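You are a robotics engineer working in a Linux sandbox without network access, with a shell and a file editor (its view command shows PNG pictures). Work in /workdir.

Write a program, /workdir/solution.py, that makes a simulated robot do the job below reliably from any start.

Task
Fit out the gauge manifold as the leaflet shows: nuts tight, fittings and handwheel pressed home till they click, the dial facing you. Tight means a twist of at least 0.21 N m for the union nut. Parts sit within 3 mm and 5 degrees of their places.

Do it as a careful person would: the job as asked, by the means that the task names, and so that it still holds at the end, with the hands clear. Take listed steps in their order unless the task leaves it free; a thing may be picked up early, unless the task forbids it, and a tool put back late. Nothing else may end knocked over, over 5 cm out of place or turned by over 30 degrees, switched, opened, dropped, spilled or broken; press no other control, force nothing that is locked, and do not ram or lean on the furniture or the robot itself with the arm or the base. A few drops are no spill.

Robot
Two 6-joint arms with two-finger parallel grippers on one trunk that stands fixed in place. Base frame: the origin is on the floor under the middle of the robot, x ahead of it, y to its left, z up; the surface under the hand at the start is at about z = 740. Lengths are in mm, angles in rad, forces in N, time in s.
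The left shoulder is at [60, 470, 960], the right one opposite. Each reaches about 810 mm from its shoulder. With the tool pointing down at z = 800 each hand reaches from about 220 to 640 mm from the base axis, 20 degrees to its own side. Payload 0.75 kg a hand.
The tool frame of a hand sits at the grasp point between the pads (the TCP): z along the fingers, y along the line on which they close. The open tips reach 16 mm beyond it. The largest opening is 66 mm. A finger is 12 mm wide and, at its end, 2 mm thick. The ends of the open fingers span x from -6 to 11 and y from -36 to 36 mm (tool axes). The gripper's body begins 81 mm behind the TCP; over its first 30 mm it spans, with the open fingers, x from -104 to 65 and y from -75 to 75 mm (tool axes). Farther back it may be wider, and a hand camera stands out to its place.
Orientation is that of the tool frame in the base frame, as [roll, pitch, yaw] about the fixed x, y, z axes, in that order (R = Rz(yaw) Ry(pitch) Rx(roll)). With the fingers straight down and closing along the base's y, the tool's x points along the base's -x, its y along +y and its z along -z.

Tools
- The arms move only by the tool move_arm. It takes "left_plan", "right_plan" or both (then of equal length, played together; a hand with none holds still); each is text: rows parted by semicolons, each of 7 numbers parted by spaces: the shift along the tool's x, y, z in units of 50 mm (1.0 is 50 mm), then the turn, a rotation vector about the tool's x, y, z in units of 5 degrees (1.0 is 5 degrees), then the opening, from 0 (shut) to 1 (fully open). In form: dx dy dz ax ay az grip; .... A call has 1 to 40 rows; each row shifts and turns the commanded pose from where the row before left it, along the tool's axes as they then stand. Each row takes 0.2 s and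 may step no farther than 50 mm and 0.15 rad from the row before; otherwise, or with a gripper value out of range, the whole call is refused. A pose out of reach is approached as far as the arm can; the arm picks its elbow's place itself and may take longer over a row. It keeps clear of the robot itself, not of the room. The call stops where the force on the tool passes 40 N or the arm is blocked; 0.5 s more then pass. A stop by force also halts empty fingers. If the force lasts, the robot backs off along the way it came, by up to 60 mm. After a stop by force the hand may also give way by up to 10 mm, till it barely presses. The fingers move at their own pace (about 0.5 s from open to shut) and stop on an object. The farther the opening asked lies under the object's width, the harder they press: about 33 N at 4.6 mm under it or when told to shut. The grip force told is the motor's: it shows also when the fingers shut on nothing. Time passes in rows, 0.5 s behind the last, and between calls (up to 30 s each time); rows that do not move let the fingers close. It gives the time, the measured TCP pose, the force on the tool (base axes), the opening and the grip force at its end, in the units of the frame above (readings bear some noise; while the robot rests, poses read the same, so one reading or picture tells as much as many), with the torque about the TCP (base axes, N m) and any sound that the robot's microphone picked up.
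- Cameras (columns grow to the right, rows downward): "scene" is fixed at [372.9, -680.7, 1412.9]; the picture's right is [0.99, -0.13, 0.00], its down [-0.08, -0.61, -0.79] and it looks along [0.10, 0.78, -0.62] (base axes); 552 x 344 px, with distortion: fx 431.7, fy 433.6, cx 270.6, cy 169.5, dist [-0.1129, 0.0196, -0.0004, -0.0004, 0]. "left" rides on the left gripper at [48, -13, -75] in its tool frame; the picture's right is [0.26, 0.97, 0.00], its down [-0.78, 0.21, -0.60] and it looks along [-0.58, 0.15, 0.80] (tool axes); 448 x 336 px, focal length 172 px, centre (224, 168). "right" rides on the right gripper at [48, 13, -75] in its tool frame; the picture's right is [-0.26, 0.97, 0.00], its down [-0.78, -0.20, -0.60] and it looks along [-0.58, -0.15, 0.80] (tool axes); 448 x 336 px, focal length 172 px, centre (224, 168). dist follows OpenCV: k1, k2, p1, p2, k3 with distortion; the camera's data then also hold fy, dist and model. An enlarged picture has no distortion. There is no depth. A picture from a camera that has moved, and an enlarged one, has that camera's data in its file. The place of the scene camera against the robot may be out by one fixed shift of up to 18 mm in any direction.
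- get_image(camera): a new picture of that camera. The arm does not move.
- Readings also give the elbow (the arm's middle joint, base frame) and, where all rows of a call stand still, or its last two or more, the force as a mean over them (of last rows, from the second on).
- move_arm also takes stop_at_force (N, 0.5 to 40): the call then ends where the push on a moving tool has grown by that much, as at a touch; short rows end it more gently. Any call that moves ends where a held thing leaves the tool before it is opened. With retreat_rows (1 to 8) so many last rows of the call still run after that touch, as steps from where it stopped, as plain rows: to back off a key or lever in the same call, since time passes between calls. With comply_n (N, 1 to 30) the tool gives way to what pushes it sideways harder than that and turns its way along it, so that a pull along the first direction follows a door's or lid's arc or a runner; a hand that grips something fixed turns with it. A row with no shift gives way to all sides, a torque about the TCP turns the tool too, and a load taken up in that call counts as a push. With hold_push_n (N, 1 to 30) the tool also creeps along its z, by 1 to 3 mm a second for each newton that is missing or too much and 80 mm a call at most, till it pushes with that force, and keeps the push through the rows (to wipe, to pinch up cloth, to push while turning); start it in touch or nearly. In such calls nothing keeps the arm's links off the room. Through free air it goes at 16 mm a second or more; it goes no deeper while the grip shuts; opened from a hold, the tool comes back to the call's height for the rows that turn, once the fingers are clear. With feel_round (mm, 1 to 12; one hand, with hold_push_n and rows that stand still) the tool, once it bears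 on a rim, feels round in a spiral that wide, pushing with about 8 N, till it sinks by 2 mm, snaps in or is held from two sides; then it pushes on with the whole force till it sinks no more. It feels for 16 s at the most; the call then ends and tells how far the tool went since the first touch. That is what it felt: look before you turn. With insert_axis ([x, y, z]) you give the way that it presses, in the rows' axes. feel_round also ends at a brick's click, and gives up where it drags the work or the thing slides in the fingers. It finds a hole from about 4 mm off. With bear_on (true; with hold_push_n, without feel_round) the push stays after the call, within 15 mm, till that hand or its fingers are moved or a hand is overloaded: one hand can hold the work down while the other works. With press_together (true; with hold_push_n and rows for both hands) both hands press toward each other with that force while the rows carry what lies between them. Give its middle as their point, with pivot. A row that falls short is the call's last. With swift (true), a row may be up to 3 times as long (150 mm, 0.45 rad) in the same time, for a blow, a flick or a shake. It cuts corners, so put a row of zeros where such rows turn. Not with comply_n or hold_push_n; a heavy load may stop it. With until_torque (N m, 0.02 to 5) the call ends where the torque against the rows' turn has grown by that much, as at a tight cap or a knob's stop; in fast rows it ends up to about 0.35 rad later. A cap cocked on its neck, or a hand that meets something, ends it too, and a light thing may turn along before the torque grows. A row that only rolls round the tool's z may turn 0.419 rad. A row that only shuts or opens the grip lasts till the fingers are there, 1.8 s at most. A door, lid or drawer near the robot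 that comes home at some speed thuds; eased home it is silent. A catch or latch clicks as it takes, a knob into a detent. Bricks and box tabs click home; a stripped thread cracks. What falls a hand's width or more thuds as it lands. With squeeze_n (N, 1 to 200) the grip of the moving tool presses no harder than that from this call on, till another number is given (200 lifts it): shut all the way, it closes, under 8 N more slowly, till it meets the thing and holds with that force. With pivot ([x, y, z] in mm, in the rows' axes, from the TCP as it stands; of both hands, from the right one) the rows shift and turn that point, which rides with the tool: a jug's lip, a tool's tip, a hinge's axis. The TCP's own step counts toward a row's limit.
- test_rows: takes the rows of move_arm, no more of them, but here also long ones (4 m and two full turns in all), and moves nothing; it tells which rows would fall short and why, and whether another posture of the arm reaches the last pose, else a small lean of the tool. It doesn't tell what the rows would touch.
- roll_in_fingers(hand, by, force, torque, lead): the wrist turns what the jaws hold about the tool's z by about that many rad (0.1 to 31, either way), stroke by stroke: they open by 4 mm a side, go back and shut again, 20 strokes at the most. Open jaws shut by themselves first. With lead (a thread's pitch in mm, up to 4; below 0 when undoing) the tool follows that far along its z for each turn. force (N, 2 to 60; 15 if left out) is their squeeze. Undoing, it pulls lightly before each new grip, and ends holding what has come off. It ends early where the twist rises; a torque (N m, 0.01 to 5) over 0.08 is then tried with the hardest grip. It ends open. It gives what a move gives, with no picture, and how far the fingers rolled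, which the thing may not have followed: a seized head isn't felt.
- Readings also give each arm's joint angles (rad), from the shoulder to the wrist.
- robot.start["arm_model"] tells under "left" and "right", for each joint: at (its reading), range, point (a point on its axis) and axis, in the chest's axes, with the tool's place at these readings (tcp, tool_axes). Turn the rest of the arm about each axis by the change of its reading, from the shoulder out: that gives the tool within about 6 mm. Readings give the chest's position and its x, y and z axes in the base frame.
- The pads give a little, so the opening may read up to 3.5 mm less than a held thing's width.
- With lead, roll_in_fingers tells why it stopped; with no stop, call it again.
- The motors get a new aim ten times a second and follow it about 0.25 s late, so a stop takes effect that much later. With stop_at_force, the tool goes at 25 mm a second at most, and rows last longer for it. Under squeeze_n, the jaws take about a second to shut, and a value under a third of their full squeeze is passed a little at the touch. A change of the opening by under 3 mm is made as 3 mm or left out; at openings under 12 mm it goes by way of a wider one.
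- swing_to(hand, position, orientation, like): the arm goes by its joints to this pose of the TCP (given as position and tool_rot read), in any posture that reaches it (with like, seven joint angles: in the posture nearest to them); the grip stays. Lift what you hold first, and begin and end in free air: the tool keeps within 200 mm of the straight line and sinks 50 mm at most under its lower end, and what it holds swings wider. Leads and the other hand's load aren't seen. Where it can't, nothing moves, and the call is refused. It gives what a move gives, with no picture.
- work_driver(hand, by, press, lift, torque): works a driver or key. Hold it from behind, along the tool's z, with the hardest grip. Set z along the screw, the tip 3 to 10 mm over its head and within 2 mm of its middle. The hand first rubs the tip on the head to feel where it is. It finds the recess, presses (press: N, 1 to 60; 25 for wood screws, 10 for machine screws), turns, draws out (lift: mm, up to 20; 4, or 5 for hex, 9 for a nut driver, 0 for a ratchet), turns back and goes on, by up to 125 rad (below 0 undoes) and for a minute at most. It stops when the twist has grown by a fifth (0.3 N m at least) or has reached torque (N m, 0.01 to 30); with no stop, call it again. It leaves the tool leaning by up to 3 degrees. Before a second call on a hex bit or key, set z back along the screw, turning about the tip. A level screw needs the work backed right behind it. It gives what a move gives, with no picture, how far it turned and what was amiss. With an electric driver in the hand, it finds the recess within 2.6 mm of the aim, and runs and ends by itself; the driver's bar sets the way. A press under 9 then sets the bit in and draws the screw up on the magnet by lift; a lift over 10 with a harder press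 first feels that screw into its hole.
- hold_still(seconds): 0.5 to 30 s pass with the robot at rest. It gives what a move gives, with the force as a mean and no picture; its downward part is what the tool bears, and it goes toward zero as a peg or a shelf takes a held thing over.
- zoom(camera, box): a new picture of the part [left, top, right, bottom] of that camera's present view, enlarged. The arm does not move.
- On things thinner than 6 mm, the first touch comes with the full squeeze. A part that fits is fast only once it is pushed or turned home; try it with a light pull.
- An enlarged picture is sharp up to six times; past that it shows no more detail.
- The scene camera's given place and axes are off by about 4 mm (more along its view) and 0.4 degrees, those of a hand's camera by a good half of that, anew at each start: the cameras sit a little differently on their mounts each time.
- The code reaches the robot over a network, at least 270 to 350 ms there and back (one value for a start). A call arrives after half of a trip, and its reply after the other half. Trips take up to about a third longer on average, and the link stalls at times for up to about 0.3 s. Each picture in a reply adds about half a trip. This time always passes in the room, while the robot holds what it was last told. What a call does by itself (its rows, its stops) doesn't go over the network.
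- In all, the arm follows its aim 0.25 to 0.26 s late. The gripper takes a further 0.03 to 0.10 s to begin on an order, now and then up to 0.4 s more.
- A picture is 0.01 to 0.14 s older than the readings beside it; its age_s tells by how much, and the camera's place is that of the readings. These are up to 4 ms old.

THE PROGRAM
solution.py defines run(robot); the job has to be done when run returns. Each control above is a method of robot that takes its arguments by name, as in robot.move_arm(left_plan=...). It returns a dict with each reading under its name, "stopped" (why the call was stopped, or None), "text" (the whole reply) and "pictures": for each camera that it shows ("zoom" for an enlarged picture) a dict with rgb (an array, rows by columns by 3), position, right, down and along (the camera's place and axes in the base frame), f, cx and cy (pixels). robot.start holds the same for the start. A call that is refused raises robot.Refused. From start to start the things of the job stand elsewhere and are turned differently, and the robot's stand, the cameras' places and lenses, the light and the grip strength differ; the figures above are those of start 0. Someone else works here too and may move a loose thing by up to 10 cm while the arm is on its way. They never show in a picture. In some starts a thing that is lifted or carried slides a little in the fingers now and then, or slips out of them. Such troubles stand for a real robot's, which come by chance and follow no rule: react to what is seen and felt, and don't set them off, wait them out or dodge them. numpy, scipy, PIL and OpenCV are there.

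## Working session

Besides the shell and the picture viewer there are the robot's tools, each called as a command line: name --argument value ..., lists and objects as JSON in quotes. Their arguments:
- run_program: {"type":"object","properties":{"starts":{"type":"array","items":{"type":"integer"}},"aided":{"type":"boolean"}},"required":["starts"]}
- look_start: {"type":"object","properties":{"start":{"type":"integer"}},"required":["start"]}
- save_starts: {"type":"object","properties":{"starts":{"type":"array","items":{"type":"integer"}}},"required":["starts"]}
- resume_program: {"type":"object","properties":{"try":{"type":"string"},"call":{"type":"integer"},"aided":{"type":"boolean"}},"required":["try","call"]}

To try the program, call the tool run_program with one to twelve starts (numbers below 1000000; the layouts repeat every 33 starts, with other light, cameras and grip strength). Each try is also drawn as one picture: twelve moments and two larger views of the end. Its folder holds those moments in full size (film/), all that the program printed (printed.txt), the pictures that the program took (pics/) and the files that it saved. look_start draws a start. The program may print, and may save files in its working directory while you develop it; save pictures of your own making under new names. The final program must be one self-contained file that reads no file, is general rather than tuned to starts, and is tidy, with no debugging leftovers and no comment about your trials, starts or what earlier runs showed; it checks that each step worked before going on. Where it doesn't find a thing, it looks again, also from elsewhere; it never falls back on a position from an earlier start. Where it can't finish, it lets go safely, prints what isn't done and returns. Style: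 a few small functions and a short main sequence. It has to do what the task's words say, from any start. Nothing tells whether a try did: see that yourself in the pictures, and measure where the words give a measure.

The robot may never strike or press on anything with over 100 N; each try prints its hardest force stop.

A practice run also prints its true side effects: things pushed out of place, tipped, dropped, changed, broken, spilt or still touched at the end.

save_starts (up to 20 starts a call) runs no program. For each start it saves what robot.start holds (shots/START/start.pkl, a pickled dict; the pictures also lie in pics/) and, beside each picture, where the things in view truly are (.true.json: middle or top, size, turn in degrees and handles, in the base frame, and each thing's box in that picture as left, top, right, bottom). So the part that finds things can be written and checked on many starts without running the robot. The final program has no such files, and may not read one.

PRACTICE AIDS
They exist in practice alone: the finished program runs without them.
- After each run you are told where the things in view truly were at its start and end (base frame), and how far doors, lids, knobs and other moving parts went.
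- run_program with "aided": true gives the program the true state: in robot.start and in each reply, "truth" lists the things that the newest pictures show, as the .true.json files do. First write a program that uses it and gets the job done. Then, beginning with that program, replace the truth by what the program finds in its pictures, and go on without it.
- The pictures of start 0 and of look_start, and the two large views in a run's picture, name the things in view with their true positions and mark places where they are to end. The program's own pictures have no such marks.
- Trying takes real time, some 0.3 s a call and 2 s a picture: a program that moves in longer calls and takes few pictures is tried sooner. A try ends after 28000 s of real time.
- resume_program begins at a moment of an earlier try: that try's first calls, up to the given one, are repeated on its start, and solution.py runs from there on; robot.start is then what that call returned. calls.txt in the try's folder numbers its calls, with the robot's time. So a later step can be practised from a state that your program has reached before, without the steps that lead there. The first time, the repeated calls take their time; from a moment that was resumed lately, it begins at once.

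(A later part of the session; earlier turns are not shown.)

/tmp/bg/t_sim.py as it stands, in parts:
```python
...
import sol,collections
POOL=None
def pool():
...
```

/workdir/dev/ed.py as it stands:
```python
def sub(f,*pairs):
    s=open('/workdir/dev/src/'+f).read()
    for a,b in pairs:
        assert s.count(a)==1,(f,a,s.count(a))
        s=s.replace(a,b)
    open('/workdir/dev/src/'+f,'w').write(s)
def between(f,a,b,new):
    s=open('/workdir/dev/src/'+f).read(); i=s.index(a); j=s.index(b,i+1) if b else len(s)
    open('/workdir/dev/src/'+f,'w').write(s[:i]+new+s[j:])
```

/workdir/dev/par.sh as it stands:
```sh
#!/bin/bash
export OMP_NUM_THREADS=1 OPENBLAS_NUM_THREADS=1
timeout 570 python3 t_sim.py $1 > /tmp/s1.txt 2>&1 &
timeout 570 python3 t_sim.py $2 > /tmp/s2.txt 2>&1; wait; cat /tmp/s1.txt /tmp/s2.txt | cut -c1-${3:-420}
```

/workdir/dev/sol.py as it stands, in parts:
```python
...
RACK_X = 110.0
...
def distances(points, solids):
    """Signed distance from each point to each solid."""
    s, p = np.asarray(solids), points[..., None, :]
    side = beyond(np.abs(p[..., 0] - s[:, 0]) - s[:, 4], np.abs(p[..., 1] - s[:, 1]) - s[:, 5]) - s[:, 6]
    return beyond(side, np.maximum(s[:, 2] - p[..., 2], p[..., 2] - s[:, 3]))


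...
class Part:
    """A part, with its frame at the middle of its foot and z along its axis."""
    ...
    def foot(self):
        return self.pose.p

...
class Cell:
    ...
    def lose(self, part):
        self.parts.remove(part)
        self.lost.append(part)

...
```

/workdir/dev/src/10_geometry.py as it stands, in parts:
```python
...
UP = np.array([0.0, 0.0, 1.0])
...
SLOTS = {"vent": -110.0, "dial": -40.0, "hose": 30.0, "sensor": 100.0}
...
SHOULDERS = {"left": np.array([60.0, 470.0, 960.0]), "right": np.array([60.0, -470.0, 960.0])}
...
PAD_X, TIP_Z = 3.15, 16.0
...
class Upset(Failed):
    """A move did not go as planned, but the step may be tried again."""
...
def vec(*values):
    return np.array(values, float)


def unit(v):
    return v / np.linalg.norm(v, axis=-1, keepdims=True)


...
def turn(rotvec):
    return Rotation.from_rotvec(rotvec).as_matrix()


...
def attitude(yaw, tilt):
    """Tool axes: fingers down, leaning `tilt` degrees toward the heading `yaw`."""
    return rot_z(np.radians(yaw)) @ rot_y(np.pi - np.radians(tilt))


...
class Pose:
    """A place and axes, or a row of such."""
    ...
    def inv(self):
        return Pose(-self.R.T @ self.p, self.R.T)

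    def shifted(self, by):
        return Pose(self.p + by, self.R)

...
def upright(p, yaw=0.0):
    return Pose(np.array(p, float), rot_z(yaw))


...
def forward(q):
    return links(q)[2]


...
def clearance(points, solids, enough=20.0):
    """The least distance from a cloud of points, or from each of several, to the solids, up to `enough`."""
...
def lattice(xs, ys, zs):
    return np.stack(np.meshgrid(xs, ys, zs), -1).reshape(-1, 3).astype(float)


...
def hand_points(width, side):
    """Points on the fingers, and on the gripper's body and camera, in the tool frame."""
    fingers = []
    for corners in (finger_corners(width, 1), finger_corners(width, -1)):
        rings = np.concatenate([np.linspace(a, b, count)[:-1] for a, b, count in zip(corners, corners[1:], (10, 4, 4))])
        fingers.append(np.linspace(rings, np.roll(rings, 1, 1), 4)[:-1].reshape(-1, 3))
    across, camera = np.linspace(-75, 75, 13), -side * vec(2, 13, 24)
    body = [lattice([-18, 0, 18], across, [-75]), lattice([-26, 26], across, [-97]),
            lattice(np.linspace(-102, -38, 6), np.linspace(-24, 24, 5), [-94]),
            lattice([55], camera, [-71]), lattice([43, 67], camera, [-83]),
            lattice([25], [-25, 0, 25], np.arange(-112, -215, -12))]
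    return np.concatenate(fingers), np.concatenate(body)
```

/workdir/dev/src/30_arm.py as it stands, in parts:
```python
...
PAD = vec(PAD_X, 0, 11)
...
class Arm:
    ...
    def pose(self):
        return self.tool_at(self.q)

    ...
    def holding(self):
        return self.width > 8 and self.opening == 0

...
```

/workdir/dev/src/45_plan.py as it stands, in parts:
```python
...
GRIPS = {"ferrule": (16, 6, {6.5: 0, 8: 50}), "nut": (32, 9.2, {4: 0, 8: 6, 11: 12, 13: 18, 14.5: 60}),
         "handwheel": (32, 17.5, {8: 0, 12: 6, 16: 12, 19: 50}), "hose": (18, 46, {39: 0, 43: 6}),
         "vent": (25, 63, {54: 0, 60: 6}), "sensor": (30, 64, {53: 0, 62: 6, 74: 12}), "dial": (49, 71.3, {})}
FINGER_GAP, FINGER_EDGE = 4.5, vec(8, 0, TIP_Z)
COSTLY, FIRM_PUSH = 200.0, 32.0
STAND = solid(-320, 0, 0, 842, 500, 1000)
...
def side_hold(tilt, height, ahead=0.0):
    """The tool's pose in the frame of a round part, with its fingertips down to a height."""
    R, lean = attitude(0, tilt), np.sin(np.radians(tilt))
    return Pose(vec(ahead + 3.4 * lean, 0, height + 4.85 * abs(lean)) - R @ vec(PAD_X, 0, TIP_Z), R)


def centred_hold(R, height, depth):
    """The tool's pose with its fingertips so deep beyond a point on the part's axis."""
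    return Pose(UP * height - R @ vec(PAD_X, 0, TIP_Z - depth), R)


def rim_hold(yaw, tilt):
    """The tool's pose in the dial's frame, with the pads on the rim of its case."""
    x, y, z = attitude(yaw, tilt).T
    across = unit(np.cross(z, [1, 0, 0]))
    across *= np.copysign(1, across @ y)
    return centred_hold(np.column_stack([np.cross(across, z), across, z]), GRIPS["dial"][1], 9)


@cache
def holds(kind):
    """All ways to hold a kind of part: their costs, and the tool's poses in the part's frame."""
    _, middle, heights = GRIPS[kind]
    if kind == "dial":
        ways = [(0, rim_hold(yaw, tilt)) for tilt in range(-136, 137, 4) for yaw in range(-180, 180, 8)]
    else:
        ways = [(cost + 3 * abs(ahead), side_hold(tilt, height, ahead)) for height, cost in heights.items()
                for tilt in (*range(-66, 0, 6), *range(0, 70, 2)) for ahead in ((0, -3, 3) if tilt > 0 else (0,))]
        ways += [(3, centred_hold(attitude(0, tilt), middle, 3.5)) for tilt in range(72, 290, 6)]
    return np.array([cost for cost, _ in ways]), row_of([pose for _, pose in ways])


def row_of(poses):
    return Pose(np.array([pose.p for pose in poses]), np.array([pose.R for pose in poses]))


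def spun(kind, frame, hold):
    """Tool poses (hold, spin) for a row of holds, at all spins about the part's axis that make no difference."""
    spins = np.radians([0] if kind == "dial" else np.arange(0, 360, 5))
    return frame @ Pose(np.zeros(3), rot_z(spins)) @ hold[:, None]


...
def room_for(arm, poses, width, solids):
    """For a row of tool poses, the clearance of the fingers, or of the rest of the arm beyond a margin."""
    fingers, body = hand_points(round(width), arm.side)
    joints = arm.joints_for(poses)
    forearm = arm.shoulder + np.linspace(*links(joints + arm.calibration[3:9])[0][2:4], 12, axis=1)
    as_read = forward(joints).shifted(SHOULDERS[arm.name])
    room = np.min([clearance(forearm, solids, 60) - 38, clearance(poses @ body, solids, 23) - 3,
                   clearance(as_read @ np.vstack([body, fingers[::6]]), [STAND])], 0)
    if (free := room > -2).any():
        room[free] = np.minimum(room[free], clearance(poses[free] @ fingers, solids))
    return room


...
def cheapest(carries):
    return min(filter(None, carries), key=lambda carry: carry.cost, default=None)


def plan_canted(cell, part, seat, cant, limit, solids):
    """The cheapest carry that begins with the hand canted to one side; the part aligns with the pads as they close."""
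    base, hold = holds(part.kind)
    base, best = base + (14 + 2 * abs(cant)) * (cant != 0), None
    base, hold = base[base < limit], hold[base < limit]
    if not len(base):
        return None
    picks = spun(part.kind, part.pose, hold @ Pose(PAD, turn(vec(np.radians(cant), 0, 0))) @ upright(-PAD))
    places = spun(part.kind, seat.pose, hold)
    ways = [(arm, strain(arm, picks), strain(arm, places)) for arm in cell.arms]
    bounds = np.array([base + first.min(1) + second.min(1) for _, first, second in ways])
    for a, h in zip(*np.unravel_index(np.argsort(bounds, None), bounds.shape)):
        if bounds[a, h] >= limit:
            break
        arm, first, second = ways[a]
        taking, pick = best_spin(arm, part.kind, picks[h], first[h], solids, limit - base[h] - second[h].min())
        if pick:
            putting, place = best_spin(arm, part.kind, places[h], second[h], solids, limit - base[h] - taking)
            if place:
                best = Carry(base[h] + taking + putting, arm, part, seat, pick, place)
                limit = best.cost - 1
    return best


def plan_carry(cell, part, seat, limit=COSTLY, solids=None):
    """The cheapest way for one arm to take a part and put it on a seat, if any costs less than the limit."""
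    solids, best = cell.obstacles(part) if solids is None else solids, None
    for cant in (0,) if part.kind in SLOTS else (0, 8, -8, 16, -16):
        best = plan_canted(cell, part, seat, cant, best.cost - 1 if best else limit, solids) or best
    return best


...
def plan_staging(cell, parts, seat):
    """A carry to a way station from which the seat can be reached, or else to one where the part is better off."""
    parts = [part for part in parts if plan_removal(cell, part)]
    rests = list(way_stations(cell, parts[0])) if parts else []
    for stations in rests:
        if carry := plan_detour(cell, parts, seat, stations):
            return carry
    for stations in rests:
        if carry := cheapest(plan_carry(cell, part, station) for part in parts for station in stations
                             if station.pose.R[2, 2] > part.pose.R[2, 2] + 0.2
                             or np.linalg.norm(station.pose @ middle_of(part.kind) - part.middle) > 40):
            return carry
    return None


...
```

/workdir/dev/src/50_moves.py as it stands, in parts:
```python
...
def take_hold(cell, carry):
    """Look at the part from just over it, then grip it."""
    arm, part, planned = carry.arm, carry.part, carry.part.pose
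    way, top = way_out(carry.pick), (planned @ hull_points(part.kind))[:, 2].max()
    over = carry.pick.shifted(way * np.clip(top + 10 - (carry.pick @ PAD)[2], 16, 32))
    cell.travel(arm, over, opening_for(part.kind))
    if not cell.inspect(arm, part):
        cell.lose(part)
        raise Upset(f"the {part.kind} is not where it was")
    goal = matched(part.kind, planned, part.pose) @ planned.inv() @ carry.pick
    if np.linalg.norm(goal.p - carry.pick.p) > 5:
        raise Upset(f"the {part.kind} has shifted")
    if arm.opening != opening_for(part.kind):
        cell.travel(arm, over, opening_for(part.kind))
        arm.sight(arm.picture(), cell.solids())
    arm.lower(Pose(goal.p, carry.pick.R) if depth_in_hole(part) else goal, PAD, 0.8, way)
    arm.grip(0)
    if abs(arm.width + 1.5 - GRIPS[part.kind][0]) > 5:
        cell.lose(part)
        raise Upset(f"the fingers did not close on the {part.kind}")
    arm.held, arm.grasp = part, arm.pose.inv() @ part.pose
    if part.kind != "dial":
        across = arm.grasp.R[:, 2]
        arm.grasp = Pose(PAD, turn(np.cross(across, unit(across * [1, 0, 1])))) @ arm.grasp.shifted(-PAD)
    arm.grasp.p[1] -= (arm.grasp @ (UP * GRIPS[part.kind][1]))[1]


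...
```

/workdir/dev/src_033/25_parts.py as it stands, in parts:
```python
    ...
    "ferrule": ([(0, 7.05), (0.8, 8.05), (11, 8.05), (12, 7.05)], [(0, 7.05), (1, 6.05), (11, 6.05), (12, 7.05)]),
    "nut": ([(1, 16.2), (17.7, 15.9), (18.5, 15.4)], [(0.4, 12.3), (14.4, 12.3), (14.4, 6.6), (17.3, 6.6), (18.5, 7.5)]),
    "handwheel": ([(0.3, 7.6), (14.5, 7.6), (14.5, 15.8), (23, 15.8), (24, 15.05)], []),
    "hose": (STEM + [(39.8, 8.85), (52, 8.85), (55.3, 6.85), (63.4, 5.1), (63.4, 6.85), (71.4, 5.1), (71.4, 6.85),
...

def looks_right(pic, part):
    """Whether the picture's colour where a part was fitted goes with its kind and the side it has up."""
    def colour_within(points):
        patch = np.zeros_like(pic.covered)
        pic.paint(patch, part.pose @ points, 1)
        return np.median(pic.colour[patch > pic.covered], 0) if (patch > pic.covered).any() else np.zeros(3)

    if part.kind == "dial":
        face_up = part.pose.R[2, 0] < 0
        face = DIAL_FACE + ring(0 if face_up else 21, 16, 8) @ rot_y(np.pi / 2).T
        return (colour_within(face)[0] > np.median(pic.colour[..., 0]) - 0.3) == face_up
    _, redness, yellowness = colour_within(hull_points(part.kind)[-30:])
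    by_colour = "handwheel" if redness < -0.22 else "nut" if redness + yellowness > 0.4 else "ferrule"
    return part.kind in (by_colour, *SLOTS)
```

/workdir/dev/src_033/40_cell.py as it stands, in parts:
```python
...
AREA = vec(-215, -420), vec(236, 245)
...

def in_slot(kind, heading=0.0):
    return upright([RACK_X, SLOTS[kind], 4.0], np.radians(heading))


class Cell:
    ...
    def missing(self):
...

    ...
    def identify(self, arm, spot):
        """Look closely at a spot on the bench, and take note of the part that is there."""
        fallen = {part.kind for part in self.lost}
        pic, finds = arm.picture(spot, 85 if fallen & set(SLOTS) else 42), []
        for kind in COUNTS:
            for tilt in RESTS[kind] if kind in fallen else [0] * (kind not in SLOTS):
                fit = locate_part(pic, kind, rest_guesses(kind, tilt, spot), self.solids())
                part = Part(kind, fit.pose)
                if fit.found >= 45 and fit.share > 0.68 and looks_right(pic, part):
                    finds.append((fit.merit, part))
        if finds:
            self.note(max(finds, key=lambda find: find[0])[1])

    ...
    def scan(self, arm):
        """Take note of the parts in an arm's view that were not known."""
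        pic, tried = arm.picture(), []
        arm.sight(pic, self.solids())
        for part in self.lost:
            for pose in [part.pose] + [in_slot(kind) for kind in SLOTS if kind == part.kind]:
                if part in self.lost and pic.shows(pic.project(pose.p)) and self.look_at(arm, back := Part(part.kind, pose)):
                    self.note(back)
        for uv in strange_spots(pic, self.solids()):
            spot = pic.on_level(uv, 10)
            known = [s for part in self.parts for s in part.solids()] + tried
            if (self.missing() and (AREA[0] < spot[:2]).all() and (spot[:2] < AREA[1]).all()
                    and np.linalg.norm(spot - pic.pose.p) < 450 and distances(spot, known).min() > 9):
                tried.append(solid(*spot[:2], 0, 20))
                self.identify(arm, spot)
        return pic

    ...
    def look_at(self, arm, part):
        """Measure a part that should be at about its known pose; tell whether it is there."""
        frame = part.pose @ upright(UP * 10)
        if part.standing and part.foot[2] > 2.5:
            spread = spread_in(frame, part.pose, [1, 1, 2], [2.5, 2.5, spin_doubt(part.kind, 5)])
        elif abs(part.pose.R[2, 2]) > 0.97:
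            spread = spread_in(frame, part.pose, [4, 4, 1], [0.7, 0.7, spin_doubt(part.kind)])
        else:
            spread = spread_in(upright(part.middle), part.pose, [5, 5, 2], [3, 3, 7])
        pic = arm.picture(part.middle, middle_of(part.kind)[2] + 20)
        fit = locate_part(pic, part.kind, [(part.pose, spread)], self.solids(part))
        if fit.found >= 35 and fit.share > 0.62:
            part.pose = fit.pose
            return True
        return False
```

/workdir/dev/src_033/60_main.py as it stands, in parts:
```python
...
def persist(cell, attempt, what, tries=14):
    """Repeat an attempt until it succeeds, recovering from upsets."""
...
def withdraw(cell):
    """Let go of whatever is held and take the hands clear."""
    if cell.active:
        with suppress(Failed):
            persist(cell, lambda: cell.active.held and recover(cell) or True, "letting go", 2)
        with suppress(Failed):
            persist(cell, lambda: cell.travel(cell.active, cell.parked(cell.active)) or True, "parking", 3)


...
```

```bash
cd /workdir/dev; rm -rf src_034; cp -r src src_034; cat > /tmp/e1.py <<'EOF'
from ed import *
# --- cants, end-face holds
between('45_plan.py','@cache\ndef holds(kind):','def row_of(',
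'''@cache
def holds(kind, cant):
    """All ways to hold a kind of part with the hand so canted: their costs, and the tool's poses in its frame."""
    width, middle, heights = GRIPS[kind]
    if kind == "dial":
        ways = [(0, rim_hold(yaw, tilt)) for tilt in range(-136, 137, 4) for yaw in range(-180, 180, 8)]
    else:
        ways = [(cost + 3 * abs(ahead), side_hold(tilt, height, ahead)) for height, cost in heights.items()
                for tilt in (*range(-66, 0, 6), *range(0, 70, 2)) for ahead in ((0, -3, 3) if tilt > 0 else (0,))]
        ways += [(3, centred_hold(attitude(0, tilt), middle, 3.5)) for tilt in range(72, 290, 6)]
    if kind in ("ferrule", "nut"):
        ways += [(40, centred_hold(turn(vec(a, 0, 0)), middle, 3.5)) for a in (-np.pi / 2, np.pi / 2)]
    higher_tip = vec(PAD_X, -np.sign(cant) * width / 2, TIP_Z)
    canted = Pose(higher_tip, turn(vec(np.radians(cant), 0, 0))) @ upright(-higher_tip)
    return np.array([cost + CANTS[cant] for cost, _ in ways]), row_of([pose @ canted for _, pose in ways])


''')
sub('45_plan.py',
('FINGER_GAP, FINGER_EDGE =','CANTS = {0: 0, 8: 30, -8: 30, 14: 90, -14: 90}\nFINGER_GAP, FINGER_EDGE ='),
('''    """The cheapest carry that begins with the hand canted to one side; the part aligns with the pads as they close."""
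    base, hold = holds(part.kind)
    base, best = base + (14 + 2 * abs(cant)) * (cant != 0), None
    base, hold = base[base < limit], hold[base < limit]
    if not len(base):
        return None
    picks = spun(part.kind, part.pose, hold @ Pose(PAD, turn(vec(np.radians(cant), 0, 0))) @ upright(-PAD))
    places = spun(part.kind, seat.pose, hold)
''','''    """The cheapest carry with the hand canted by so many degrees to one side."""
    base, hold = holds(part.kind, cant)
    base, hold, best = base[base < limit], hold[base < limit], None
    if not len(base):
        return None
    picks, places = spun(part.kind, part.pose, hold), spun(part.kind, seat.pose, hold)
'''),
('for cant in (0,) if part.kind in SLOTS else (0, 8, -8, 16, -16):','for cant in [0] if part.kind in SLOTS or seat.entry else CANTS:'),
('''    as_read = forward(joints).shifted(SHOULDERS[arm.name])
    room = np.min([clearance(forearm, solids, 60) - 38, clearance(poses @ body, solids, 23) - 3,
                   clearance(as_read @ np.vstack([body, fingers[::6]]), [STAND])], 0)
''','''    hand, as_read = np.vstack([body, fingers[::6]]), forward(joints).shifted(SHOULDERS[arm.name])
    room = np.min([clearance(forearm, solids, 60) - 38, clearance(poses @ body, solids, 23) - 3,
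                   clearance(as_read @ hand, [STAND]),
                   clearance(poses.shifted(SHOULDERS[arm.name] - arm.shoulder) @ hand, [STAND])], 0)
'''),
('''    for stations in rests:
        if carry := cheapest(''','''    for stations in rests if parts and parts[0].kind not in SLOTS else []:
        if carry := cheapest('''),
)
sub('10_geometry.py',
('''            lattice([55], camera, [-71]), lattice([43, 67], camera, [-83]),
            lattice([25], [-25, 0, 25], np.arange(-112, -215, -12))]''',
'''            lattice([-104], [-24, 0, 24], [-108, -122, -136]),
            lattice([55], camera, [-71]), lattice([43, 67], camera, [-83]),
            lattice([33], [-25, 0, 25], np.arange(-112, -215, -12))]'''))
sub('50_moves.py',
('''    if abs(arm.width + 1.5 - GRIPS[part.kind][0]) > 5:
        cell.lose(part)
        raise Upset(f"the fingers did not close on the {part.kind}")
    arm.held, arm.grasp = part, arm.pose.inv() @ part.pose
    if part.kind != "dial":
        across = arm.grasp.R[:, 2]
        arm.grasp = Pose(PAD, turn(np.cross(across, unit(across * [1, 0, 1])))) @ arm.grasp.shifted(-PAD)
    arm.grasp.p[1] -= (arm.grasp @ (UP * GRIPS[part.kind][1]))[1]
''','''    (width, middle, _), grasp = GRIPS[part.kind], arm.pose.inv() @ part.pose
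    by_its_ends = part.kind != "dial" and abs(grasp.R[1, 2]) > 0.9
    if abs(arm.width + 1.5 - (2 * middle if by_its_ends else width)) > 5:
        cell.lose(part)
        raise Upset(f"the fingers did not close on the {part.kind}")
    arm.held, arm.grasp = part, grasp.shifted(vec(0, -1, 0) * (grasp @ (UP * middle)))
'''))
sub('30_arm.py',('self.width > 8 and','self.width > 6 and'))
sub('25_parts.py',
('''    "nut": ([(1, 16.2), (17.7, 15.9), (18.5, 15.4)], [(0.4, 12.3), (14.4, 12.3), (14.4, 6.6), (17.3, 6.6), (18.5, 7.5)]),
''','''    "nut": ([(0, 15.1), (1, 16), (17.7, 15.9), (18.5, 15.4)],
            [(0, 13.2), (1, 12.3), (14.4, 12.3), (14.4, 7.5), (15.4, 6.6), (17.3, 6.6), (18.5, 7.5)]),
'''))
EOF
PYTHONPATH=. python3 /tmp/e1.py; cat t_share.py; cat t_prof.py; cat xt.py; cat xh.py
```

```text
import re,glob,sys,collections,numpy as np
D=collections.defaultdict(list)
for f in sorted(glob.glob('/workdir/runs/%s_*/log.txt'%sys.argv[1])):
    for l in open(f):
        m=re.match(r'#(\d+) look (\w+) n(\d+) s([\d.]+) (\w+) at \[(.*?)\].*tilt ([\d.]+)',l)
        if m:
            p=eval(m[6]); place='port' if p[2]>30 and abs(p[0])<12 else 'rack' if abs(p[0]-110)<5 and m[2] in('hose','vent','dial','sensor') else 'bench'
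            D[m[2],place,'up' if float(m[7])<20 else 'lying'].append((float(m[4]),int(m[3]),f.split('/')[3].replace('_start','/')+':'+m[1]))
for k in sorted(D):
    v=sorted(D[k]); s=np.array([x[0] for x in v]); print(k,len(v),np.percentile(s,[5,25,50]).round(2),' '.join('%.2f(%d)%s'%x for x in [x for x in v if .45<x[0]<.76 and '034/0' not in x[2]][:9]))
import sys,glob,re,time; sys.path.insert(0,'/workdir/dev')
from vis import *
import collections
def collect(kind):
    C=collections.defaultdict(list)
    for f in sorted(glob.glob('/workdir/runs/03[34]_*/log.txt')):
        run=f.split('/')[3]
        if run in('034_start0','034_start13','034_start15'): continue
        for l in open(f):
            m=re.match(r'#(\d+) (look|hand) %s n(\d+) s([\d.]+)'%kind,l)
            if m and float(m[4])>0.6 and int(m[3])>60:
                p=f'/workdir/runs/{run}/looks/{int(m[1]):04d}_{m[2]}_{kind}.pkl'; d=pickle.load(open(p,'rb')); z=d['fit'][1][2,2]
                if run=='034_start7' and m[1]=='895': continue
                C[m[2],'up' if z>.9 else 'down' if z<-.9 else 'side'].append(p)
    rng=np.random.default_rng(0)
    return {k:[unpack(p) for p in rng.permutation(v)[:10]] for k,v in C.items()}
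def evaluate(C,kind):
    out=''
    for k,v in sorted(C.items()):
        F=[locate_part(d['pic'],kind,d['guesses'],d['solids']) for d in v]; s=np.array([f.share for f in F]); mv=[np.linalg.norm(f.pose.p-d['fit'].p) for f,d in zip(F,v)]
        out+='%s/%s(%d) %.2f min %.2f mv %.1f | '%(*k,len(v),s.mean(),s.min(),max(mv))
    return out
def rings(C,kind):
    """per ring: share of good samples and mean signed offset (dz,dr least squares)"""
    R=collections.defaultdict(list)
    for k,v in C.items():
        for d in v:
            pic=d['pic']; f=locate_part(pic,kind,d['guesses'],d['solids']); e=part_edges(kind,f.pose.inv()@pic.pose.p)
            uv,n=project_edges(pic,e,pic.pose.inv()@f.pose); fin=1.5*np.sqrt(pic.f/172); off,st=find_steps(pic.colour,uv,n,1.5*fin); P=e[:,0]; r=np.hypot(P[:,0],P[:,1])
            jz=((pic.project(f.pose@(P+.1*UP))-uv)*n).sum(1)*10; jr=((pic.project(f.pose@(P+.1*P*[1,1,0]/r[:,None]))-uv)*n).sum(1)*10
            for i in np.nonzero(pic.shows(uv))[0]:
                key=(round(P[i,2],1),round(r[i],1)) if abs(e[i,1,2])<.1 else 'side'
                R[key].append((st[i]>.0125 and abs(off[i])<.5*fin,st[i]>.0125,off[i],jz[i],jr[i]))
    for key in sorted(R,key=str):
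        a=np.array(R[key],float)
        if len(a)>40:
            g=a[a[:,1]>0]; print(key,len(a),'good %.2f strong %.2f'%(a[:,0].mean(),a[:,1].mean()),'dz,dr',np.linalg.lstsq(g[:,3:],g[:,2],rcond=None)[0])
if __name__=='__main__':
    kind=sys.argv[1]; C=collect(kind); print(evaluate(C,kind),flush=True)
    for p in sys.argv[2:]:
        PROFILES[kind]=eval(p); print(p,'\n',evaluate(C,kind),flush=True)
    rings(C,kind)
# dev harness for full runs
import os,functools,time,traceback
os.makedirs('looks',exist_ok=True); LOGF=open('log.txt','w'); T0=time.time()
def say(*a):
    s=' '.join(str(x) for x in a); LOGF.write(f'#{SPY.n} {s}\n'); LOGF.flush(); SPY.note(s)
def r1(v): return str(np.round(v,1).tolist()).replace(' ','')
def tilt_of(R): return np.degrees(np.arccos(np.clip(R[2,2],-1,1)))
def extra(a): return ' '.join(l for l in a.reply['text'].split('\n') if not l.startswith(('left','right','chest','t:','stops so')))
def wrap(owner,name,after=None,before=None):
    f=getattr(owner,name) if owner else globals()[name]
    @functools.wraps(f)
    def g(*a,**k):
        if before: before(*a,**k)
        r=f(*a,**k)
        if after: after(r,*a,**k)
        return r
    setattr(owner,name,g) if owner else globals().__setitem__(name,g)
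_init=Failed.__init__
def finit(s,*a): _init(s,*a); say('!!',type(s).__name__,*a)
Failed.__init__=finit
LAST={}
def packed(pic): return dict(plain(pic),rgb=cv2.imencode('.jpg',pic.rgb.astype(np.uint8),[cv2.IMWRITE_JPEG_QUALITY,97])[1],covered=cv2.imencode('.png',pic.covered)[1])
def after_locate(f,pic,kind,guesses,solids=None):
    LAST.update(f=f,pic=pic,kind=kind,prior=guesses[0][0],guesses=guesses,solids=solids)
    if 'all' in LAST: LAST['all'].append((f,kind))
wrap(None,'locate_part',after_locate)
def shot(tag):
    f,pic,kind=LAST['f'],LAST['pic'],LAST['kind']; im=(255*(pic.rgb[...,::-1]/255.)**0.8).astype(np.uint8).copy()
    e=part_edges(kind,f.pose.inv()@pic.pose.p); uv=pic.project(f.pose@e[:,0])
    for u,v in uv[pic.shows(uv)]: cv2.circle(im,(int(u*16),int(v*16)),16,(0,255,0),-1,cv2.LINE_AA,4)
    im=cv2.rotate(im,cv2.ROTATE_180); cv2.putText(im,f'{SPY.n} {tag} {kind} {f.found} {f.share:.2f}',(3,20),0,0.7,(0,255,255),2); cv2.imwrite(f'looks/{SPY.n:04d}_{tag}_{kind}.jpg',im)
    pickle.dump(dict(pic=packed(pic),kind=kind,guesses=[(g.p,g.R,s) for g,s in LAST['guesses']],solids=LAST['solids'],fit=(f.pose.p,f.pose.R)),open(f'looks/{SPY.n:04d}_{tag}_{kind}.pkl','wb'))
    return f'{kind} n{f.found} s{f.share:.2f}'
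wrap(Cell,'look_at',lambda r,c,a,p:say('look',shot('look'),r,'at',r1(LAST['f'].pose.p),'moved',r1(LAST['f'].pose.p-LAST['prior'].p),'tilt %.1f'%tilt_of(LAST['f'].pose.R),'yaw %.1f'%np.degrees(np.arctan2(*LAST['f'].pose.R[1::-1,0])) if p.kind=='dial' else ''))
wrap(Arm,'look_in_hand',lambda r,a:say('hand',shot('hand'),'moved(tool)',r1(a.pose.R.T@(LAST['f'].pose.p-LAST['prior'].p)),r1(np.degrees(a.pose.R.T@LAST['f'].pose.minus(LAST['prior'])[3:])),'w',a.width))
def after_identify(r,c,a,spot):
    LAST['f'],LAST['kind']=max(LAST.pop('all'),key=lambda x:x[0].merit); say('spot',r1(spot[:2]),shot('spot'),r1(LAST['f'].pose.p),'tilt %.0f'%tilt_of(LAST['f'].pose.R),'missing',c.missing())
wrap(Cell,'identify',after_identify,lambda *a:LAST.update(all=[]))
wrap(Cell,'search',lambda r,c:say('searched',' '.join(p.kind[0]+'%.0f,%.0f'%tuple(p.foot[:2]) for p in c.parts if not p.fitted),'missing',c.missing()))
wrap(Cell,'calibrate',lambda r,c,a:say('calibrated',a.name,r1(np.degrees(a.calibration[3:9]))))
wrap(Arm,'measure_mount',lambda r,a:r or say('!! mount not measured',a.name))
def after_sight(f,a,pic,solids):
    SPY.note('sight',f and (f.found,round(f.share,2),r1(f.pose.minus(LAST['cam'])[:3]),r1(np.degrees(f.pose.minus(LAST['cam'])[3:]))))
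    pickle.dump(dict(pic=packed(pic),solids=solids,ok=bool(f)),open(f'looks/{SPY.n:04d}_wide.pkl','wb'))
wrap(Arm,'sight',after_sight,lambda a,pic,s:LAST.update(cam=pic.pose))
wrap(None,'carry_out',lambda r,c,k:say('carried',r),lambda c,k:say('CARRY',k.part.kind,r1(k.part.foot),'tilt %.0f'%tilt_of(k.part.pose.R),k.arm.name,'cost %.0f cant %.0f tool %.0f/%.0f reach %.0f/%.0f'%(k.cost,np.degrees(np.arcsin(k.pick.R[2,1])),180-tilt_of(k.pick.R),180-tilt_of(k.place.R),k.arm.stretch(k.pick),k.arm.stretch(k.place)),'to',r1(k.seat.pose.p)))
PRESS=[]
wrap(Arm,'press',lambda h,a,g,pt,f,sink=1.0:PRESS.append('%.1f@%.0f/%.1f%s'%(h,f,np.hypot(*(a.pose@pt-g@pt)[:2]),'!'+extra(a) if extra(a) else '')))
def flush(tag):
    say(tag,' '.join(PRESS)); PRESS.clear()
wrap(None,'push_home',lambda r,a,g,p,s,l:flush(f'push {r}')); wrap(None,'draw_out',lambda r,*a:flush('draw'))
wrap(None,'recover',None,lambda c:flush('recover'))
N0=[0]
wrap(Arm,'settle',lambda m,a,g,p,t:(say if np.hypot(*m[:2])>t else SPY.note)('settle',SPY.n-N0[0],r1(m)),lambda *a:N0.__setitem__(0,SPY.n))
TW=[]; _tw=Arm.twist.fget
def tw(a): v=_tw(a); TW.append('%.0f'%(100*v)); return v
Arm.twist=property(tw)
def after_stroke(r,a,nut,span,tw): (say if TW or r<span-5 else SPY.note)('stroke',a.name,'%.0f/%.0f'%(r,span),is_tight(tw),'w',a.width,' '.join(TW),extra(a)[:60]); TW.clear()
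wrap(None,'turn_stroke',after_stroke)
def flat(x):
    if isinstance(x,Pose): return ('Pose',x.p,x.R)
    if isinstance(x,Part): return ('Part',x.kind,flat(x.pose),x.fitted)
    if isinstance(x,list): return [flat(y) for y in x]
    if isinstance(x,tuple): return ('T',[flat(y) for y in x])
    if isinstance(x,dict): return {k:v for k,v in x.items() if k not in('pictures','truth')}
    return x
def un(x):
    if isinstance(x,list): return [un(y) for y in x]
    if isinstance(x,tuple): return Pose(*x[1:]) if x[0]=='Pose' else Part(x[1],un(x[2]),x[3]) if x[0]=='Part' else tuple(un(x[1]))
    return x
def checkpoint(c,kind,port):
    k=STEPS.index((kind,port)); say('STEP',k,kind,port,'real %.0fs'%(time.time()-T0))
    pickle.dump(dict(n=SPY.n,k=k,parts=flat(c.parts),lost=flat(c.lost),active=c.active.name,arms=[{k:flat(v) for k,v in vars(a).items() if k!='robot'} for a in c.arms],views={k:dict(v,rgb=np.zeros_like(v['rgb'][...,:1])) for k,v in SPY.start['pictures'].items()}),open(f'ck_{k}.pkl','wb'))
wrap(None,'do_step',None,checkpoint)
def restore(path):
    d=pickle.load(open(path,'rb')); SPY.start=dict(SPY.start,pictures=d['views']); SPY.n=d['n']
    c=Cell.__new__(Cell); c.robot=SPY; c.parts=un(d['parts']); c.lost=un(d['lost']); c.arms=[]
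    for v in d['arms']:
        a=Arm.__new__(Arm); vars(a).update({k:un(x) for k,x in v.items()}); a.robot=SPY; c.arms.append(a)
    c.active=next(a for a in c.arms if a.name==d['active']); return c,d['k']
_run=run
def run(robot):
    global SPY
    SPY=Spy(robot)
    try:
        if 'RESUME' in globals():
            c,k=restore(RESUME[0])
            for step in STEPS[k:RESUME[1]]: do_step(c,*step)
            withdraw(c)
        else: _run(SPY)
    except Exception: say(traceback.format_exc()); print(traceback.format_exc()[-300:])
    say('END real %.0fs'%(time.time()-T0))

wrap(None,'plan_press',lambda r,c,p,s:say('PRESS',r[0].name,'tool %.0f reach %.0f'%(180-tilt_of(r[1].R),r[0].stretch(r[1]))))
wrap(None,'plan_strokes',lambda r,c,n:say('SCREW',r[0].name,'tool %.0f span %.0f'%(180-tilt_of(r[1].R),np.degrees(r[2]-r[3]))))
import pickle
np.set_printoptions(precision=2,suppress=True,linewidth=170)
LOG=[]
def keep(tag,**k): LOG.append(dict(tag=tag,**k))
def dump(): pickle.dump(LOG,open('log.pkl','wb'))
def plain(pic): return dict(rgb=pic.rgb.astype(np.uint8),f=pic.f,centre=pic.centre,p=pic.pose.p,R=pic.pose.R,covered=pic.covered)
def true_parts(truth,M=None):
    if M is None:
        d=[t for t in truth if t['name']=='dial gauge'][0]; M=vec(*d['centre'][:2],740)+[-110,40,0]
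    return M,[(t['name'],vec(*t['centre'])-M,t['yaw'],t['tilt']) for t in truth]
class Spy:
    """logs every call"""
    def __init__(s,robot):
        s._r=robot; s.start=robot.start; s.Refused=robot.Refused; s.n=0; s.f=open('spy.txt','w'); s.calls=[]; s.truth=None
    def __getattr__(s,name):
        fn=getattr(s._r,name)
        def call(**k):
            r=fn(**k); s.n+=1
            if r.get('truth'): s.truth=r['truth']
            s.calls.append((name,k,{a:b for a,b in r.items() if a not in('pictures','truth','arm_model')}))
            short={a:(b if not a.endswith('_plan') else '%d rows'%(b.count(';')+1)) for a,b in k.items()}
            s.f.write(f'#{s.n} {name} {short}\n'+(r['text']+'\n' if name not in('zoom','get_image') else '')); s.f.flush()
            return r
        return call
    def note(s,*a): s.f.write('>> '+' '.join(str(x) for x in a)+'\n'); s.f.flush()
    def save(s): pickle.dump(s.calls,open('calls.pkl','wb'))
_drive=Arm.drive
def drive(s,path,*a,**k):
    r=_drive(s,path,*a,**k)
    s.robot.note('goal',np.degrees(path[-1]),'miss',np.degrees(s.q-path[-1]),'read-aim',np.degrees(s.q-s.aim),'sense',s.sense.astype(int),'reach %.0f'%np.linalg.norm(links(s.aim)[0][3]))
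    return r
Arm.drive=drive
```

```bash
cd /workdir/dev; python3 t_share.py '03[134]' | cut -c1-330; grep -h '^#[0-9]* spot' ../runs/03[134]_*/log.txt | awk '{print $5,$6,$7,$8,$9,$10,$11}' | awk '{s=substr($4,2); k=$2" t"($7>20?"lying":"up"); if (s<0.78 && s>0.55) print}' | head -60
```

```text
('dial', 'bench', 'lying') 7 [0.75 0.82 0.83] 0.72(107)033/19:573
('dial', 'port', 'up') 28 [0.69 0.83 0.87] 0.66(64)033/19:916 0.67(65)033/2:926 0.72(128)034/19:1242
('dial', 'rack', 'up') 29 [0.69 0.73 0.82] 0.51(50)031/1:289 0.68(90)031/1:988 0.70(92)033/2:587 0.71(94)031/1:347 0.72(95)031/1:808 0.73(72)033/19:537 0.73(96)031/1:418 0.73(96)031/2:806 0.75(74)031/2:471
('ferrule', 'bench', 'lying') 17 [0.07 0.11 0.23] 
('ferrule', 'bench', 'up') 132 [0.15 0.87 0.92] 0.64(34)033/19:164 0.71(20)033/16:202 0.73(86)034/19:203 0.74(87)031/4:187 0.75(54)033/6:54 0.75(89)033/19:169
('ferrule', 'port', 'up') 156 [0.56 0.66 0.84] 0.73(66)031/4:142
('handwheel', 'bench', 'lying') 16 [0.64 0.65 0.72] 0.63(106)034/13:1158 0.64(113)034/17:110 0.64(113)034/18:104 0.65(106)034/18:76 0.65(117)034/18:108 0.65(123)034/18:130 0.66(110)034/17:85 0.69(121)034/17:81 0.75(126)034/17:143
('handwheel', 'bench', 'up') 40 [0.   0.73 0.78] 0.50(90)034/13:1117 0.52(93)034/13:1121 0.54(97)034/13:1152 0.55(83)034/13:1144 0.56(102)034/13:1135 0.70(121)034/17:52 0.74(124)033/8:1056 0.74(124)033/8:1076 0.74(128)031/0:996
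('handwheel', 'port', 'up') 22 [0.75 0.77 0.79] 0.72(113)033/19:1025 0.75(123)031/4:968
('hose', 'port', 'up') 31 [0.73 0.81 0.84] 0.69(101)033/8:798 0.73(109)031/14:720 0.73(109)033/12:786 0.74(109)033/12:811 0.74(110)033/8:820 0.75(109)031/4:700
('hose', 'rack', 'up') 17 [0.74 0.78 0.82] 0.74(115)033/8:734 0.74(116)031/4:637 0.75(117)033/16:724
('nut', 'bench', 'lying') 12 [0.65 0.66 0.69] 0.64(88)034/7:833 0.65(86)034/7:904 0.65(114)034/7:574 0.67(42)034/7:307 0.68(118)034/7:407 0.68(119)034/7:311 0.70(97)034/17:266 0.72(100)034/18:280 0.73(99)034/7:925
('nut', 'bench', 'up') 116 [0.26 0.83 0.86] 0.47(88)031/2:453 0.49(85)031/2:461 0.53(103)031/2:467 0.55(107)034/7:899 0.62(119)034/7:895 0.72(13)033/8:572
('nut', 'port', 'up') 161 [0.82 0.86 0.88] 0.56(70)034/7:867 0.75(129)033/6:598
('sensor', 'bench', 'lying') 4 [0.9  0.92 0.94] 
('sensor', 'port', 'up') 20 [0.73 0.88 0.92] 0.73(122)033/8:1051 0.73(124)031/14:941
('sensor', 'rack', 'up') 17 [0.88 0.91 0.94] 
('vent', 'port', 'up') 24 [0.78 0.88 0.92] 0.73(69)033/12:874
('vent', 'rack', 'up') 17 [0.83 0.87 0.91] 
```

```bash
cd /workdir/dev; grep -h 'look ferrule' ../runs/034_start0/log.txt | awk '{print $4,$5,$6,$8,$12}' | awk '$3=="True"' | sort | uniq -c | sort -k3 | head -30; grep -h '^#[0-9]* spot' ../runs/03[134]_*/log.txt | awk '{print $4,$6,$9}' | awk '{s=substr($2,2)+0; k=$1" "($3>20?"lying":"up"); if (s>0.5) a[k]=a[k]" "s} END{for(k in a) print k, a[k]}' | python3 -c "
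import sys,numpy as np
for l in sys.stdin:
    w=l.split(); v=np.sort(np.array(w[2:],float)); print(w[:2],len(v),v[:14],np.median(v))"
```

```text
      1 n56 s0.62 True [-3.0,-79.6,50.2] 7.0
      1 n58 s0.62 True [-3.2,-76.3,53.5] 2.6
      1 n73 s0.62 True [-6.8,-78.3,56.8] 4.4
      1 n59 s0.63 True [-3.4,-77.1,52.2] 4.0
      1 n69 s0.64 True [-7.1,-77.8,54.5] 5.1
      1 n58 s0.65 True [-2.5,-78.3,51.1] 5.1
      1 n75 s0.65 True [-2.7,55.9,55.7] 4.8
      1 n75 s0.66 True [-5.6,-78.8,55.4] 7.5
      1 n77 s0.67 True [-3.1,55.1,56.0] 5.2
      1 n63 s0.67 True [-3.2,-76.9,52.5] 1.0
      1 n75 s0.67 True [-4.4,-79.0,54.7] 9.8
      1 n66 s0.69 True [-3.6,-79.1,53.3] 9.8
      1 n65 s0.70 True [-3.3,-79.4,51.9] 9.3
      1 n65 s0.72 True [-1.8,-77.2,53.3] 1.2
      1 n66 s0.73 True [-2.8,-79.3,51.6] 9.0
      1 n92 s0.80 True [-3.9,55.0,55.7] 5.1
      1 n73 s0.81 True [0.0,-13.0,51.9] 2.4
      1 n93 s0.82 True [-2.5,55.2,55.1] 4.8
      1 n75 s0.83 True [0.5,-77.6,52.8] 6.3
      1 n75 s0.84 True [-0.9,-78.6,50.8] 0.2
      1 n79 s0.88 True [0.1,-78.4,51.9] 4.8
      1 n79 s0.88 True [0.4,54.0,51.9] 4.7
      1 n81 s0.89 True [-0.0,53.7,53.2] 6.4
      1 n81 s0.89 True [1.1,54.7,53.0] 7.3
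      1 n77 s0.90 True [-1.2,54.0,53.9] 6.2
      1 n80 s0.91 True [-0.4,119.7,52.5] 4.1
      1 n106 s0.92 True [-55.6,7.4,0.2] 0.1
      1 n107 s0.92 True [-71.3,46.6,0.9] 0.1
      1 n81 s0.92 True [0.1,54.4,51.9] 8.0
      1 n106 s0.92 True [68.1,207.5,0.5] 0.2
['ferrule', 'lying'] 8 [0.51 0.53 0.59 0.64 0.64 0.69 0.84 0.94] 0.64
['nut', 'lying'] 8 [0.53 0.58 0.62 0.64 0.75 0.78 0.79 0.86] 0.6950000000000001
['handwheel', 'up'] 72 [0.51 0.52 0.53 0.53 0.53 0.53 0.54 0.54 0.54 0.55 0.57 0.57 0.58 0.58] 0.79
['ferrule', 'up'] 132 [0.51 0.54 0.59 0.6  0.62 0.63 0.65 0.66 0.66 0.71 0.71 0.72 0.72 0.72] 0.85
['handwheel', 'lying'] 18 [0.52 0.53 0.59 0.61 0.61 0.62 0.63 0.63 0.63 0.64 0.64 0.65 0.65 0.65] 0.635
['nut', 'up'] 145 [0.52 0.53 0.56 0.56 0.57 0.58 0.58 0.59 0.61 0.62 0.63 0.72 0.72 0.73] 0.86
```

```bash
cd /workdir/dev; grep -h 'look ferrule' ../runs/034_start0/log.txt | grep True | awk '{print $1,$4,$5,$8}' | grep -E 's0.7[0-3]|s0.8[01]|s0.69' ; cat lk.py
```

```text
#138 n92 s0.80 [-3.9,55.0,55.7]
#304 n73 s0.81 [0.0,-13.0,51.9]
#470 n66 s0.69 [-3.6,-79.1,53.3]
#487 n65 s0.70 [-3.3,-79.4,51.9]
#504 n66 s0.73 [-2.8,-79.3,51.6]
#587 n65 s0.72 [-1.8,-77.2,53.3]
import sys,glob,cv2
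sys.path.insert(0,'/workdir/dev'); from plot import grid
# lk.py cols scale run:n,n,n-m ...
ims=[]; s=float(sys.argv[2])
for a in sys.argv[3:]:
    run,ns=a.split(':'); F=sorted(glob.glob(f'/workdir/runs/{run}/looks/*.jpg'))
    for n in ns.split(','):
        if n[0].isdigit(): lo,hi=(list(map(int,n.split('-')))*2)[:2]; sel=[f for f in F if lo<=int(f.split('/')[-1][:4])<=hi]
        else: sel=[f for f in F if n in f.split('/')[-1]]
        ims+=[cv2.resize(cv2.imread(f),(int(448*s),int(336*s)),interpolation=cv2.INTER_AREA) for f in sel]
grid(ims,int(sys.argv[1]),'/tmp/a.png')
```

```bash
cd /workdir/dev; python3 lk.py 3 0.8 034_start0:138,304,470,487,504,587
```

```text
(no output)
```

View /tmp/a.png

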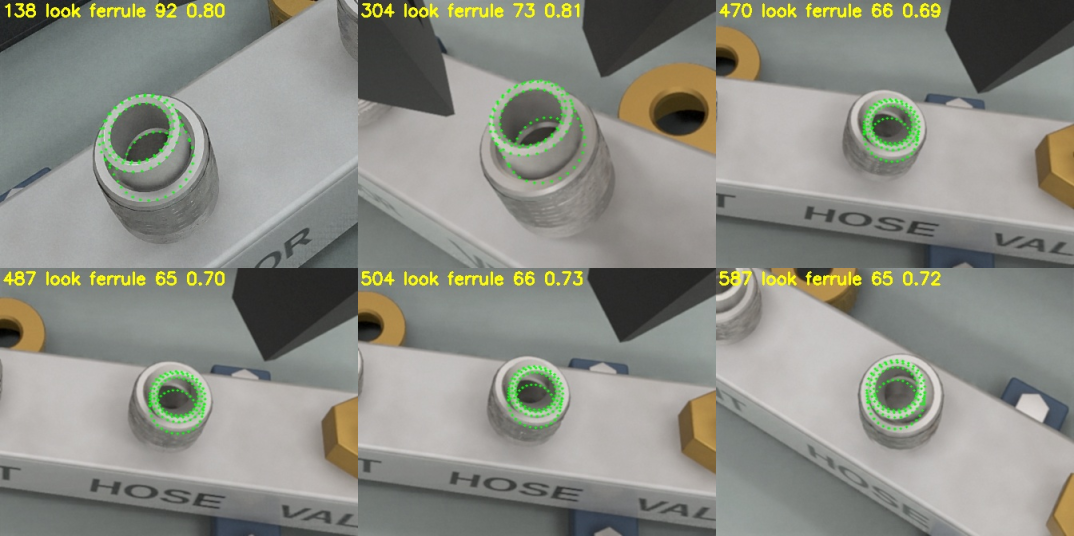

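```bash
cd /workdir/dev; cat > /tmp/e2.py <<'EOF'
from ed import *
sub('25_parts.py',
('''def looks_right(pic, part):''','''def convincing(kind, fit):
    """Whether enough edges were found; an empty port is much like a ferrule, and an upturned nut like a standing one."""
    part = Part(kind, fit.pose)
    least = {"ferrule": 0.75 if part.foot[2] > 20 else 0.68, "nut": 0.72 if part.standing else 0.62}.get(kind, 0.61)
    return fit.found >= 35 and fit.share > least


def looks_right(pic, part):'''))
sub('40_cell.py',
('''                if fit.found >= 45 and fit.share > 0.68 and looks_right(pic, part):''',
 '''                if fit.found >= 45 and convincing(kind, fit) and looks_right(pic, part) and on_bench(part.middle):'''),
('''        if fit.found >= 35 and fit.share > 0.62:
''','''        if convincing(part.kind, fit):
'''),
('''            if (self.missing() and (AREA[0] < spot[:2]).all() and (spot[:2] < AREA[1]).all()
                    and np.linalg.norm(spot - pic.pose.p) < 450 and distances(spot, known).min() > 9):''',
'''            if (self.missing() and on_bench(spot) and np.linalg.norm(spot - pic.pose.p) < 450
                    and distances(spot, known).min() > 9):'''),
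('''def in_slot(kind, heading=0.0):
    return upright([RACK_X, SLOTS[kind], 4.0], np.radians(heading))
''','''def on_bench(place):
    return (AREA[0] < place[:2]).all() and (place[:2] < AREA[1]).all()


def in_slot(kind):
    return upright([RACK_X, SLOTS[kind], 4.0])
'''))
sub('60_main.py',
('''        with suppress(Failed):
            persist(cell, lambda: cell.active.held''','''        with suppress(Failed, cell.robot.Refused):
            persist(cell, lambda: cell.active.held'''),
('''        with suppress(Failed):
            persist(cell, lambda: cell.travel''','''        with suppress(Failed, cell.robot.Refused):
            persist(cell, lambda: cell.travel'''))
EOF
PYTHONPATH=. python3 /tmp/e2.py; grep -n "in_slot(" src/* x*.py t_*.py | grep -v "in_slot(kind)\|in_slot(part.kind)"; python3 build.py; sed -i 's/p=min(G\[.c.\].parts,key=lambda p:np.linalg.norm(p.pose@(UP\*GRIPS\[p.kind\]\[1\])-a.pose@PAD)+99\*(p.fitted and p.kind!=.nut.)); a.width=GRIPS\[p.kind\]\[0\]-1.5/&\n        if p.kind!="dial" and abs(p.pose.R[:,2]@a.pose.R[:,1])>.9: a.width=2*GRIPS[p.kind][1]-1.5; OUT.append("ENDS")/' t_sim.py; ./par.sh 0-9 10-19 300
```

```text
Traceback (most recent call last):
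  File "/workdir/dev/t_sim.py", line 85, in <module>
    for st in range(lo,hi+1): sim(st)
                              ~~~^^^^
  File "/workdir/dev/t_sim.py", line 80, in sim
    withdraw(c); o=[k+('x%d'%n if n>1 else '') for k,n in collections.Counter(OUT).items()]
    ~~~~~~~~^^^
  File "/workdir/dev/sol.py", line 1829, in withdraw
    with suppress(Failed, cell.robot.Refused):
                          ^^^^^^^^^^^^^^^^^^
AttributeError: 'Fake' object has no attribute 'Refused'
Traceback (most recent call last):
  File "/workdir/dev/t_sim.py", line 85, in <module>
    for st in range(lo,hi+1): sim(st)
                              ~~~^^^^
  File "/workdir/dev/t_sim.py", line 80, in sim
    withdraw(c); o=[k+('x%d'%n if n>1 else '') for k,n in collections.Counter(OUT).items()]
    ~~~~~~~~^^^
  File "/workdir/dev/sol.py", line 1829, in withdraw
    with suppress(Failed, cell.robot.Refused):
                          ^^^^^^^^^^^^^^^^^^
AttributeError: 'Fake' object has no attribute 'Refused'
```

```bash
cd /workdir/dev; grep -n "class Fake" -A3 t_plan.py t_dry.py | head; sed -i 's/^POOL=None/Fake.Refused=type("Refused",(Exception,),{})\nPOOL=None/' t_sim.py; ./par.sh 0-9 10-19 300
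```

```text
t_plan.py:5:class Fake:
t_plan.py-6-    def __init__(s,start): s.start=start
t_plan.py-7-def layout(st):
t_plan.py-8-    S=pickle.load(open(f'/workdir/shots/{st}/start.pkl','rb')); T={}
0 ok [460   0] 13 52s nut[37, -20] r c0 t16/16 r1.8/10.7 s590/507 | dia[110, -40] r c37 t44/44 r6.1/16.2 s529/572
1 ok [410 150] 14 17s fer[224, -36] l c-11 t40/40 r0.5/2.1 s544/533>st
2 ok [460 -50] 14 34s fer[62, 43] r c0 t22/22 r0.7/1.3 s578/451 | dia[110, -40] r c-0 t36/54 r20.0/1.8 s542/539>st
3 ok [460 100] 13 10s dia[110, -40] l c-14 t28/28 r20.0/20.0 s563/384
4 ok [460  50] 14 34s sen[110, 100] l c0 t66/24 r7.1/9.9 s530/438>st | dia[110, -40] l c-20 t32/32 r16.4/20.0 s581/398
5 ok [460   0] 15 14s dia[110, -40] r c37 t44/44 r6.1/16.2 s529/572
6 ok [ 460 -100] 14 17s fer[45, 142] l c0 t10/10 r2.7/6.5 s592/499>st | dia[110, -40] r c15 t24/24 r20.0/20.0 s528/559
7 ok [460 100] 13 8s dia[110, -40] l c-14 t28/28 r20.0/20.0 s563/384
8 ok [510  50] 14 12s dia[110, -40] l c-37 t44/44 r8.6/16.2 s587/411
9 ok [460   0] 16 19s sen[110, 100] l c0 t66/24 r7.1/9.9 s528/438>st | dia[110, -40] r c37 t44/44 r6.1/16.2 s529/572
10 ok [460   0] 13 41s nut[42, -14] r c0 t20/20 r2.3/9.1 s589/492 | dia[110, -40] r c37 t44/44 r6.1/16.2 s529/572
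11 ok [460  50] 14 84s nut[42, -57] r c8 t18/18 r3.4/5.8 s580/473>st | dia[110, -40] l c-20 t32/32 r16.4/20.0 s581/398
12 ok [510   0] 15 12s dia[110, -40] r c52 t56/56 r5.3/5.8 s554/573
13 ok [460   0] 15 17s dia[110, -40] r c37 t44/44 r6.1/16.2 s529/572
14 ok [460   0] 13 8s dia[110, -40] r c37 t44/44 r6.1/16.2 s529/572
15 ok [460 -50] 13 10s dia[110, -40] r c23 t32/32 r18.6/20.0 s531/569
16 ok [460 100] 14 21s nut[179, 42] l c8 t20/20 r1.8/7.5 s592/535>st | dia[110, -40] l c-14 t28/28 r20.0/20.0 s563/384
17 ok [460 -50] 14 14s dia[110, -40] r c23 t32/32 r18.6/20.0 s531/569
18 ok [ 460 -100] 13 11s dia[110, -40] r c17 t24/24 r20.0/20.0 s530/556
19 ok [410 100] 15 37s ven[110, -110] r c0 t42/43 r20.0/7.0 s511/500>st | dia[110, -40] l c-10 t16/16 r20.0/20.0 s564/386
```

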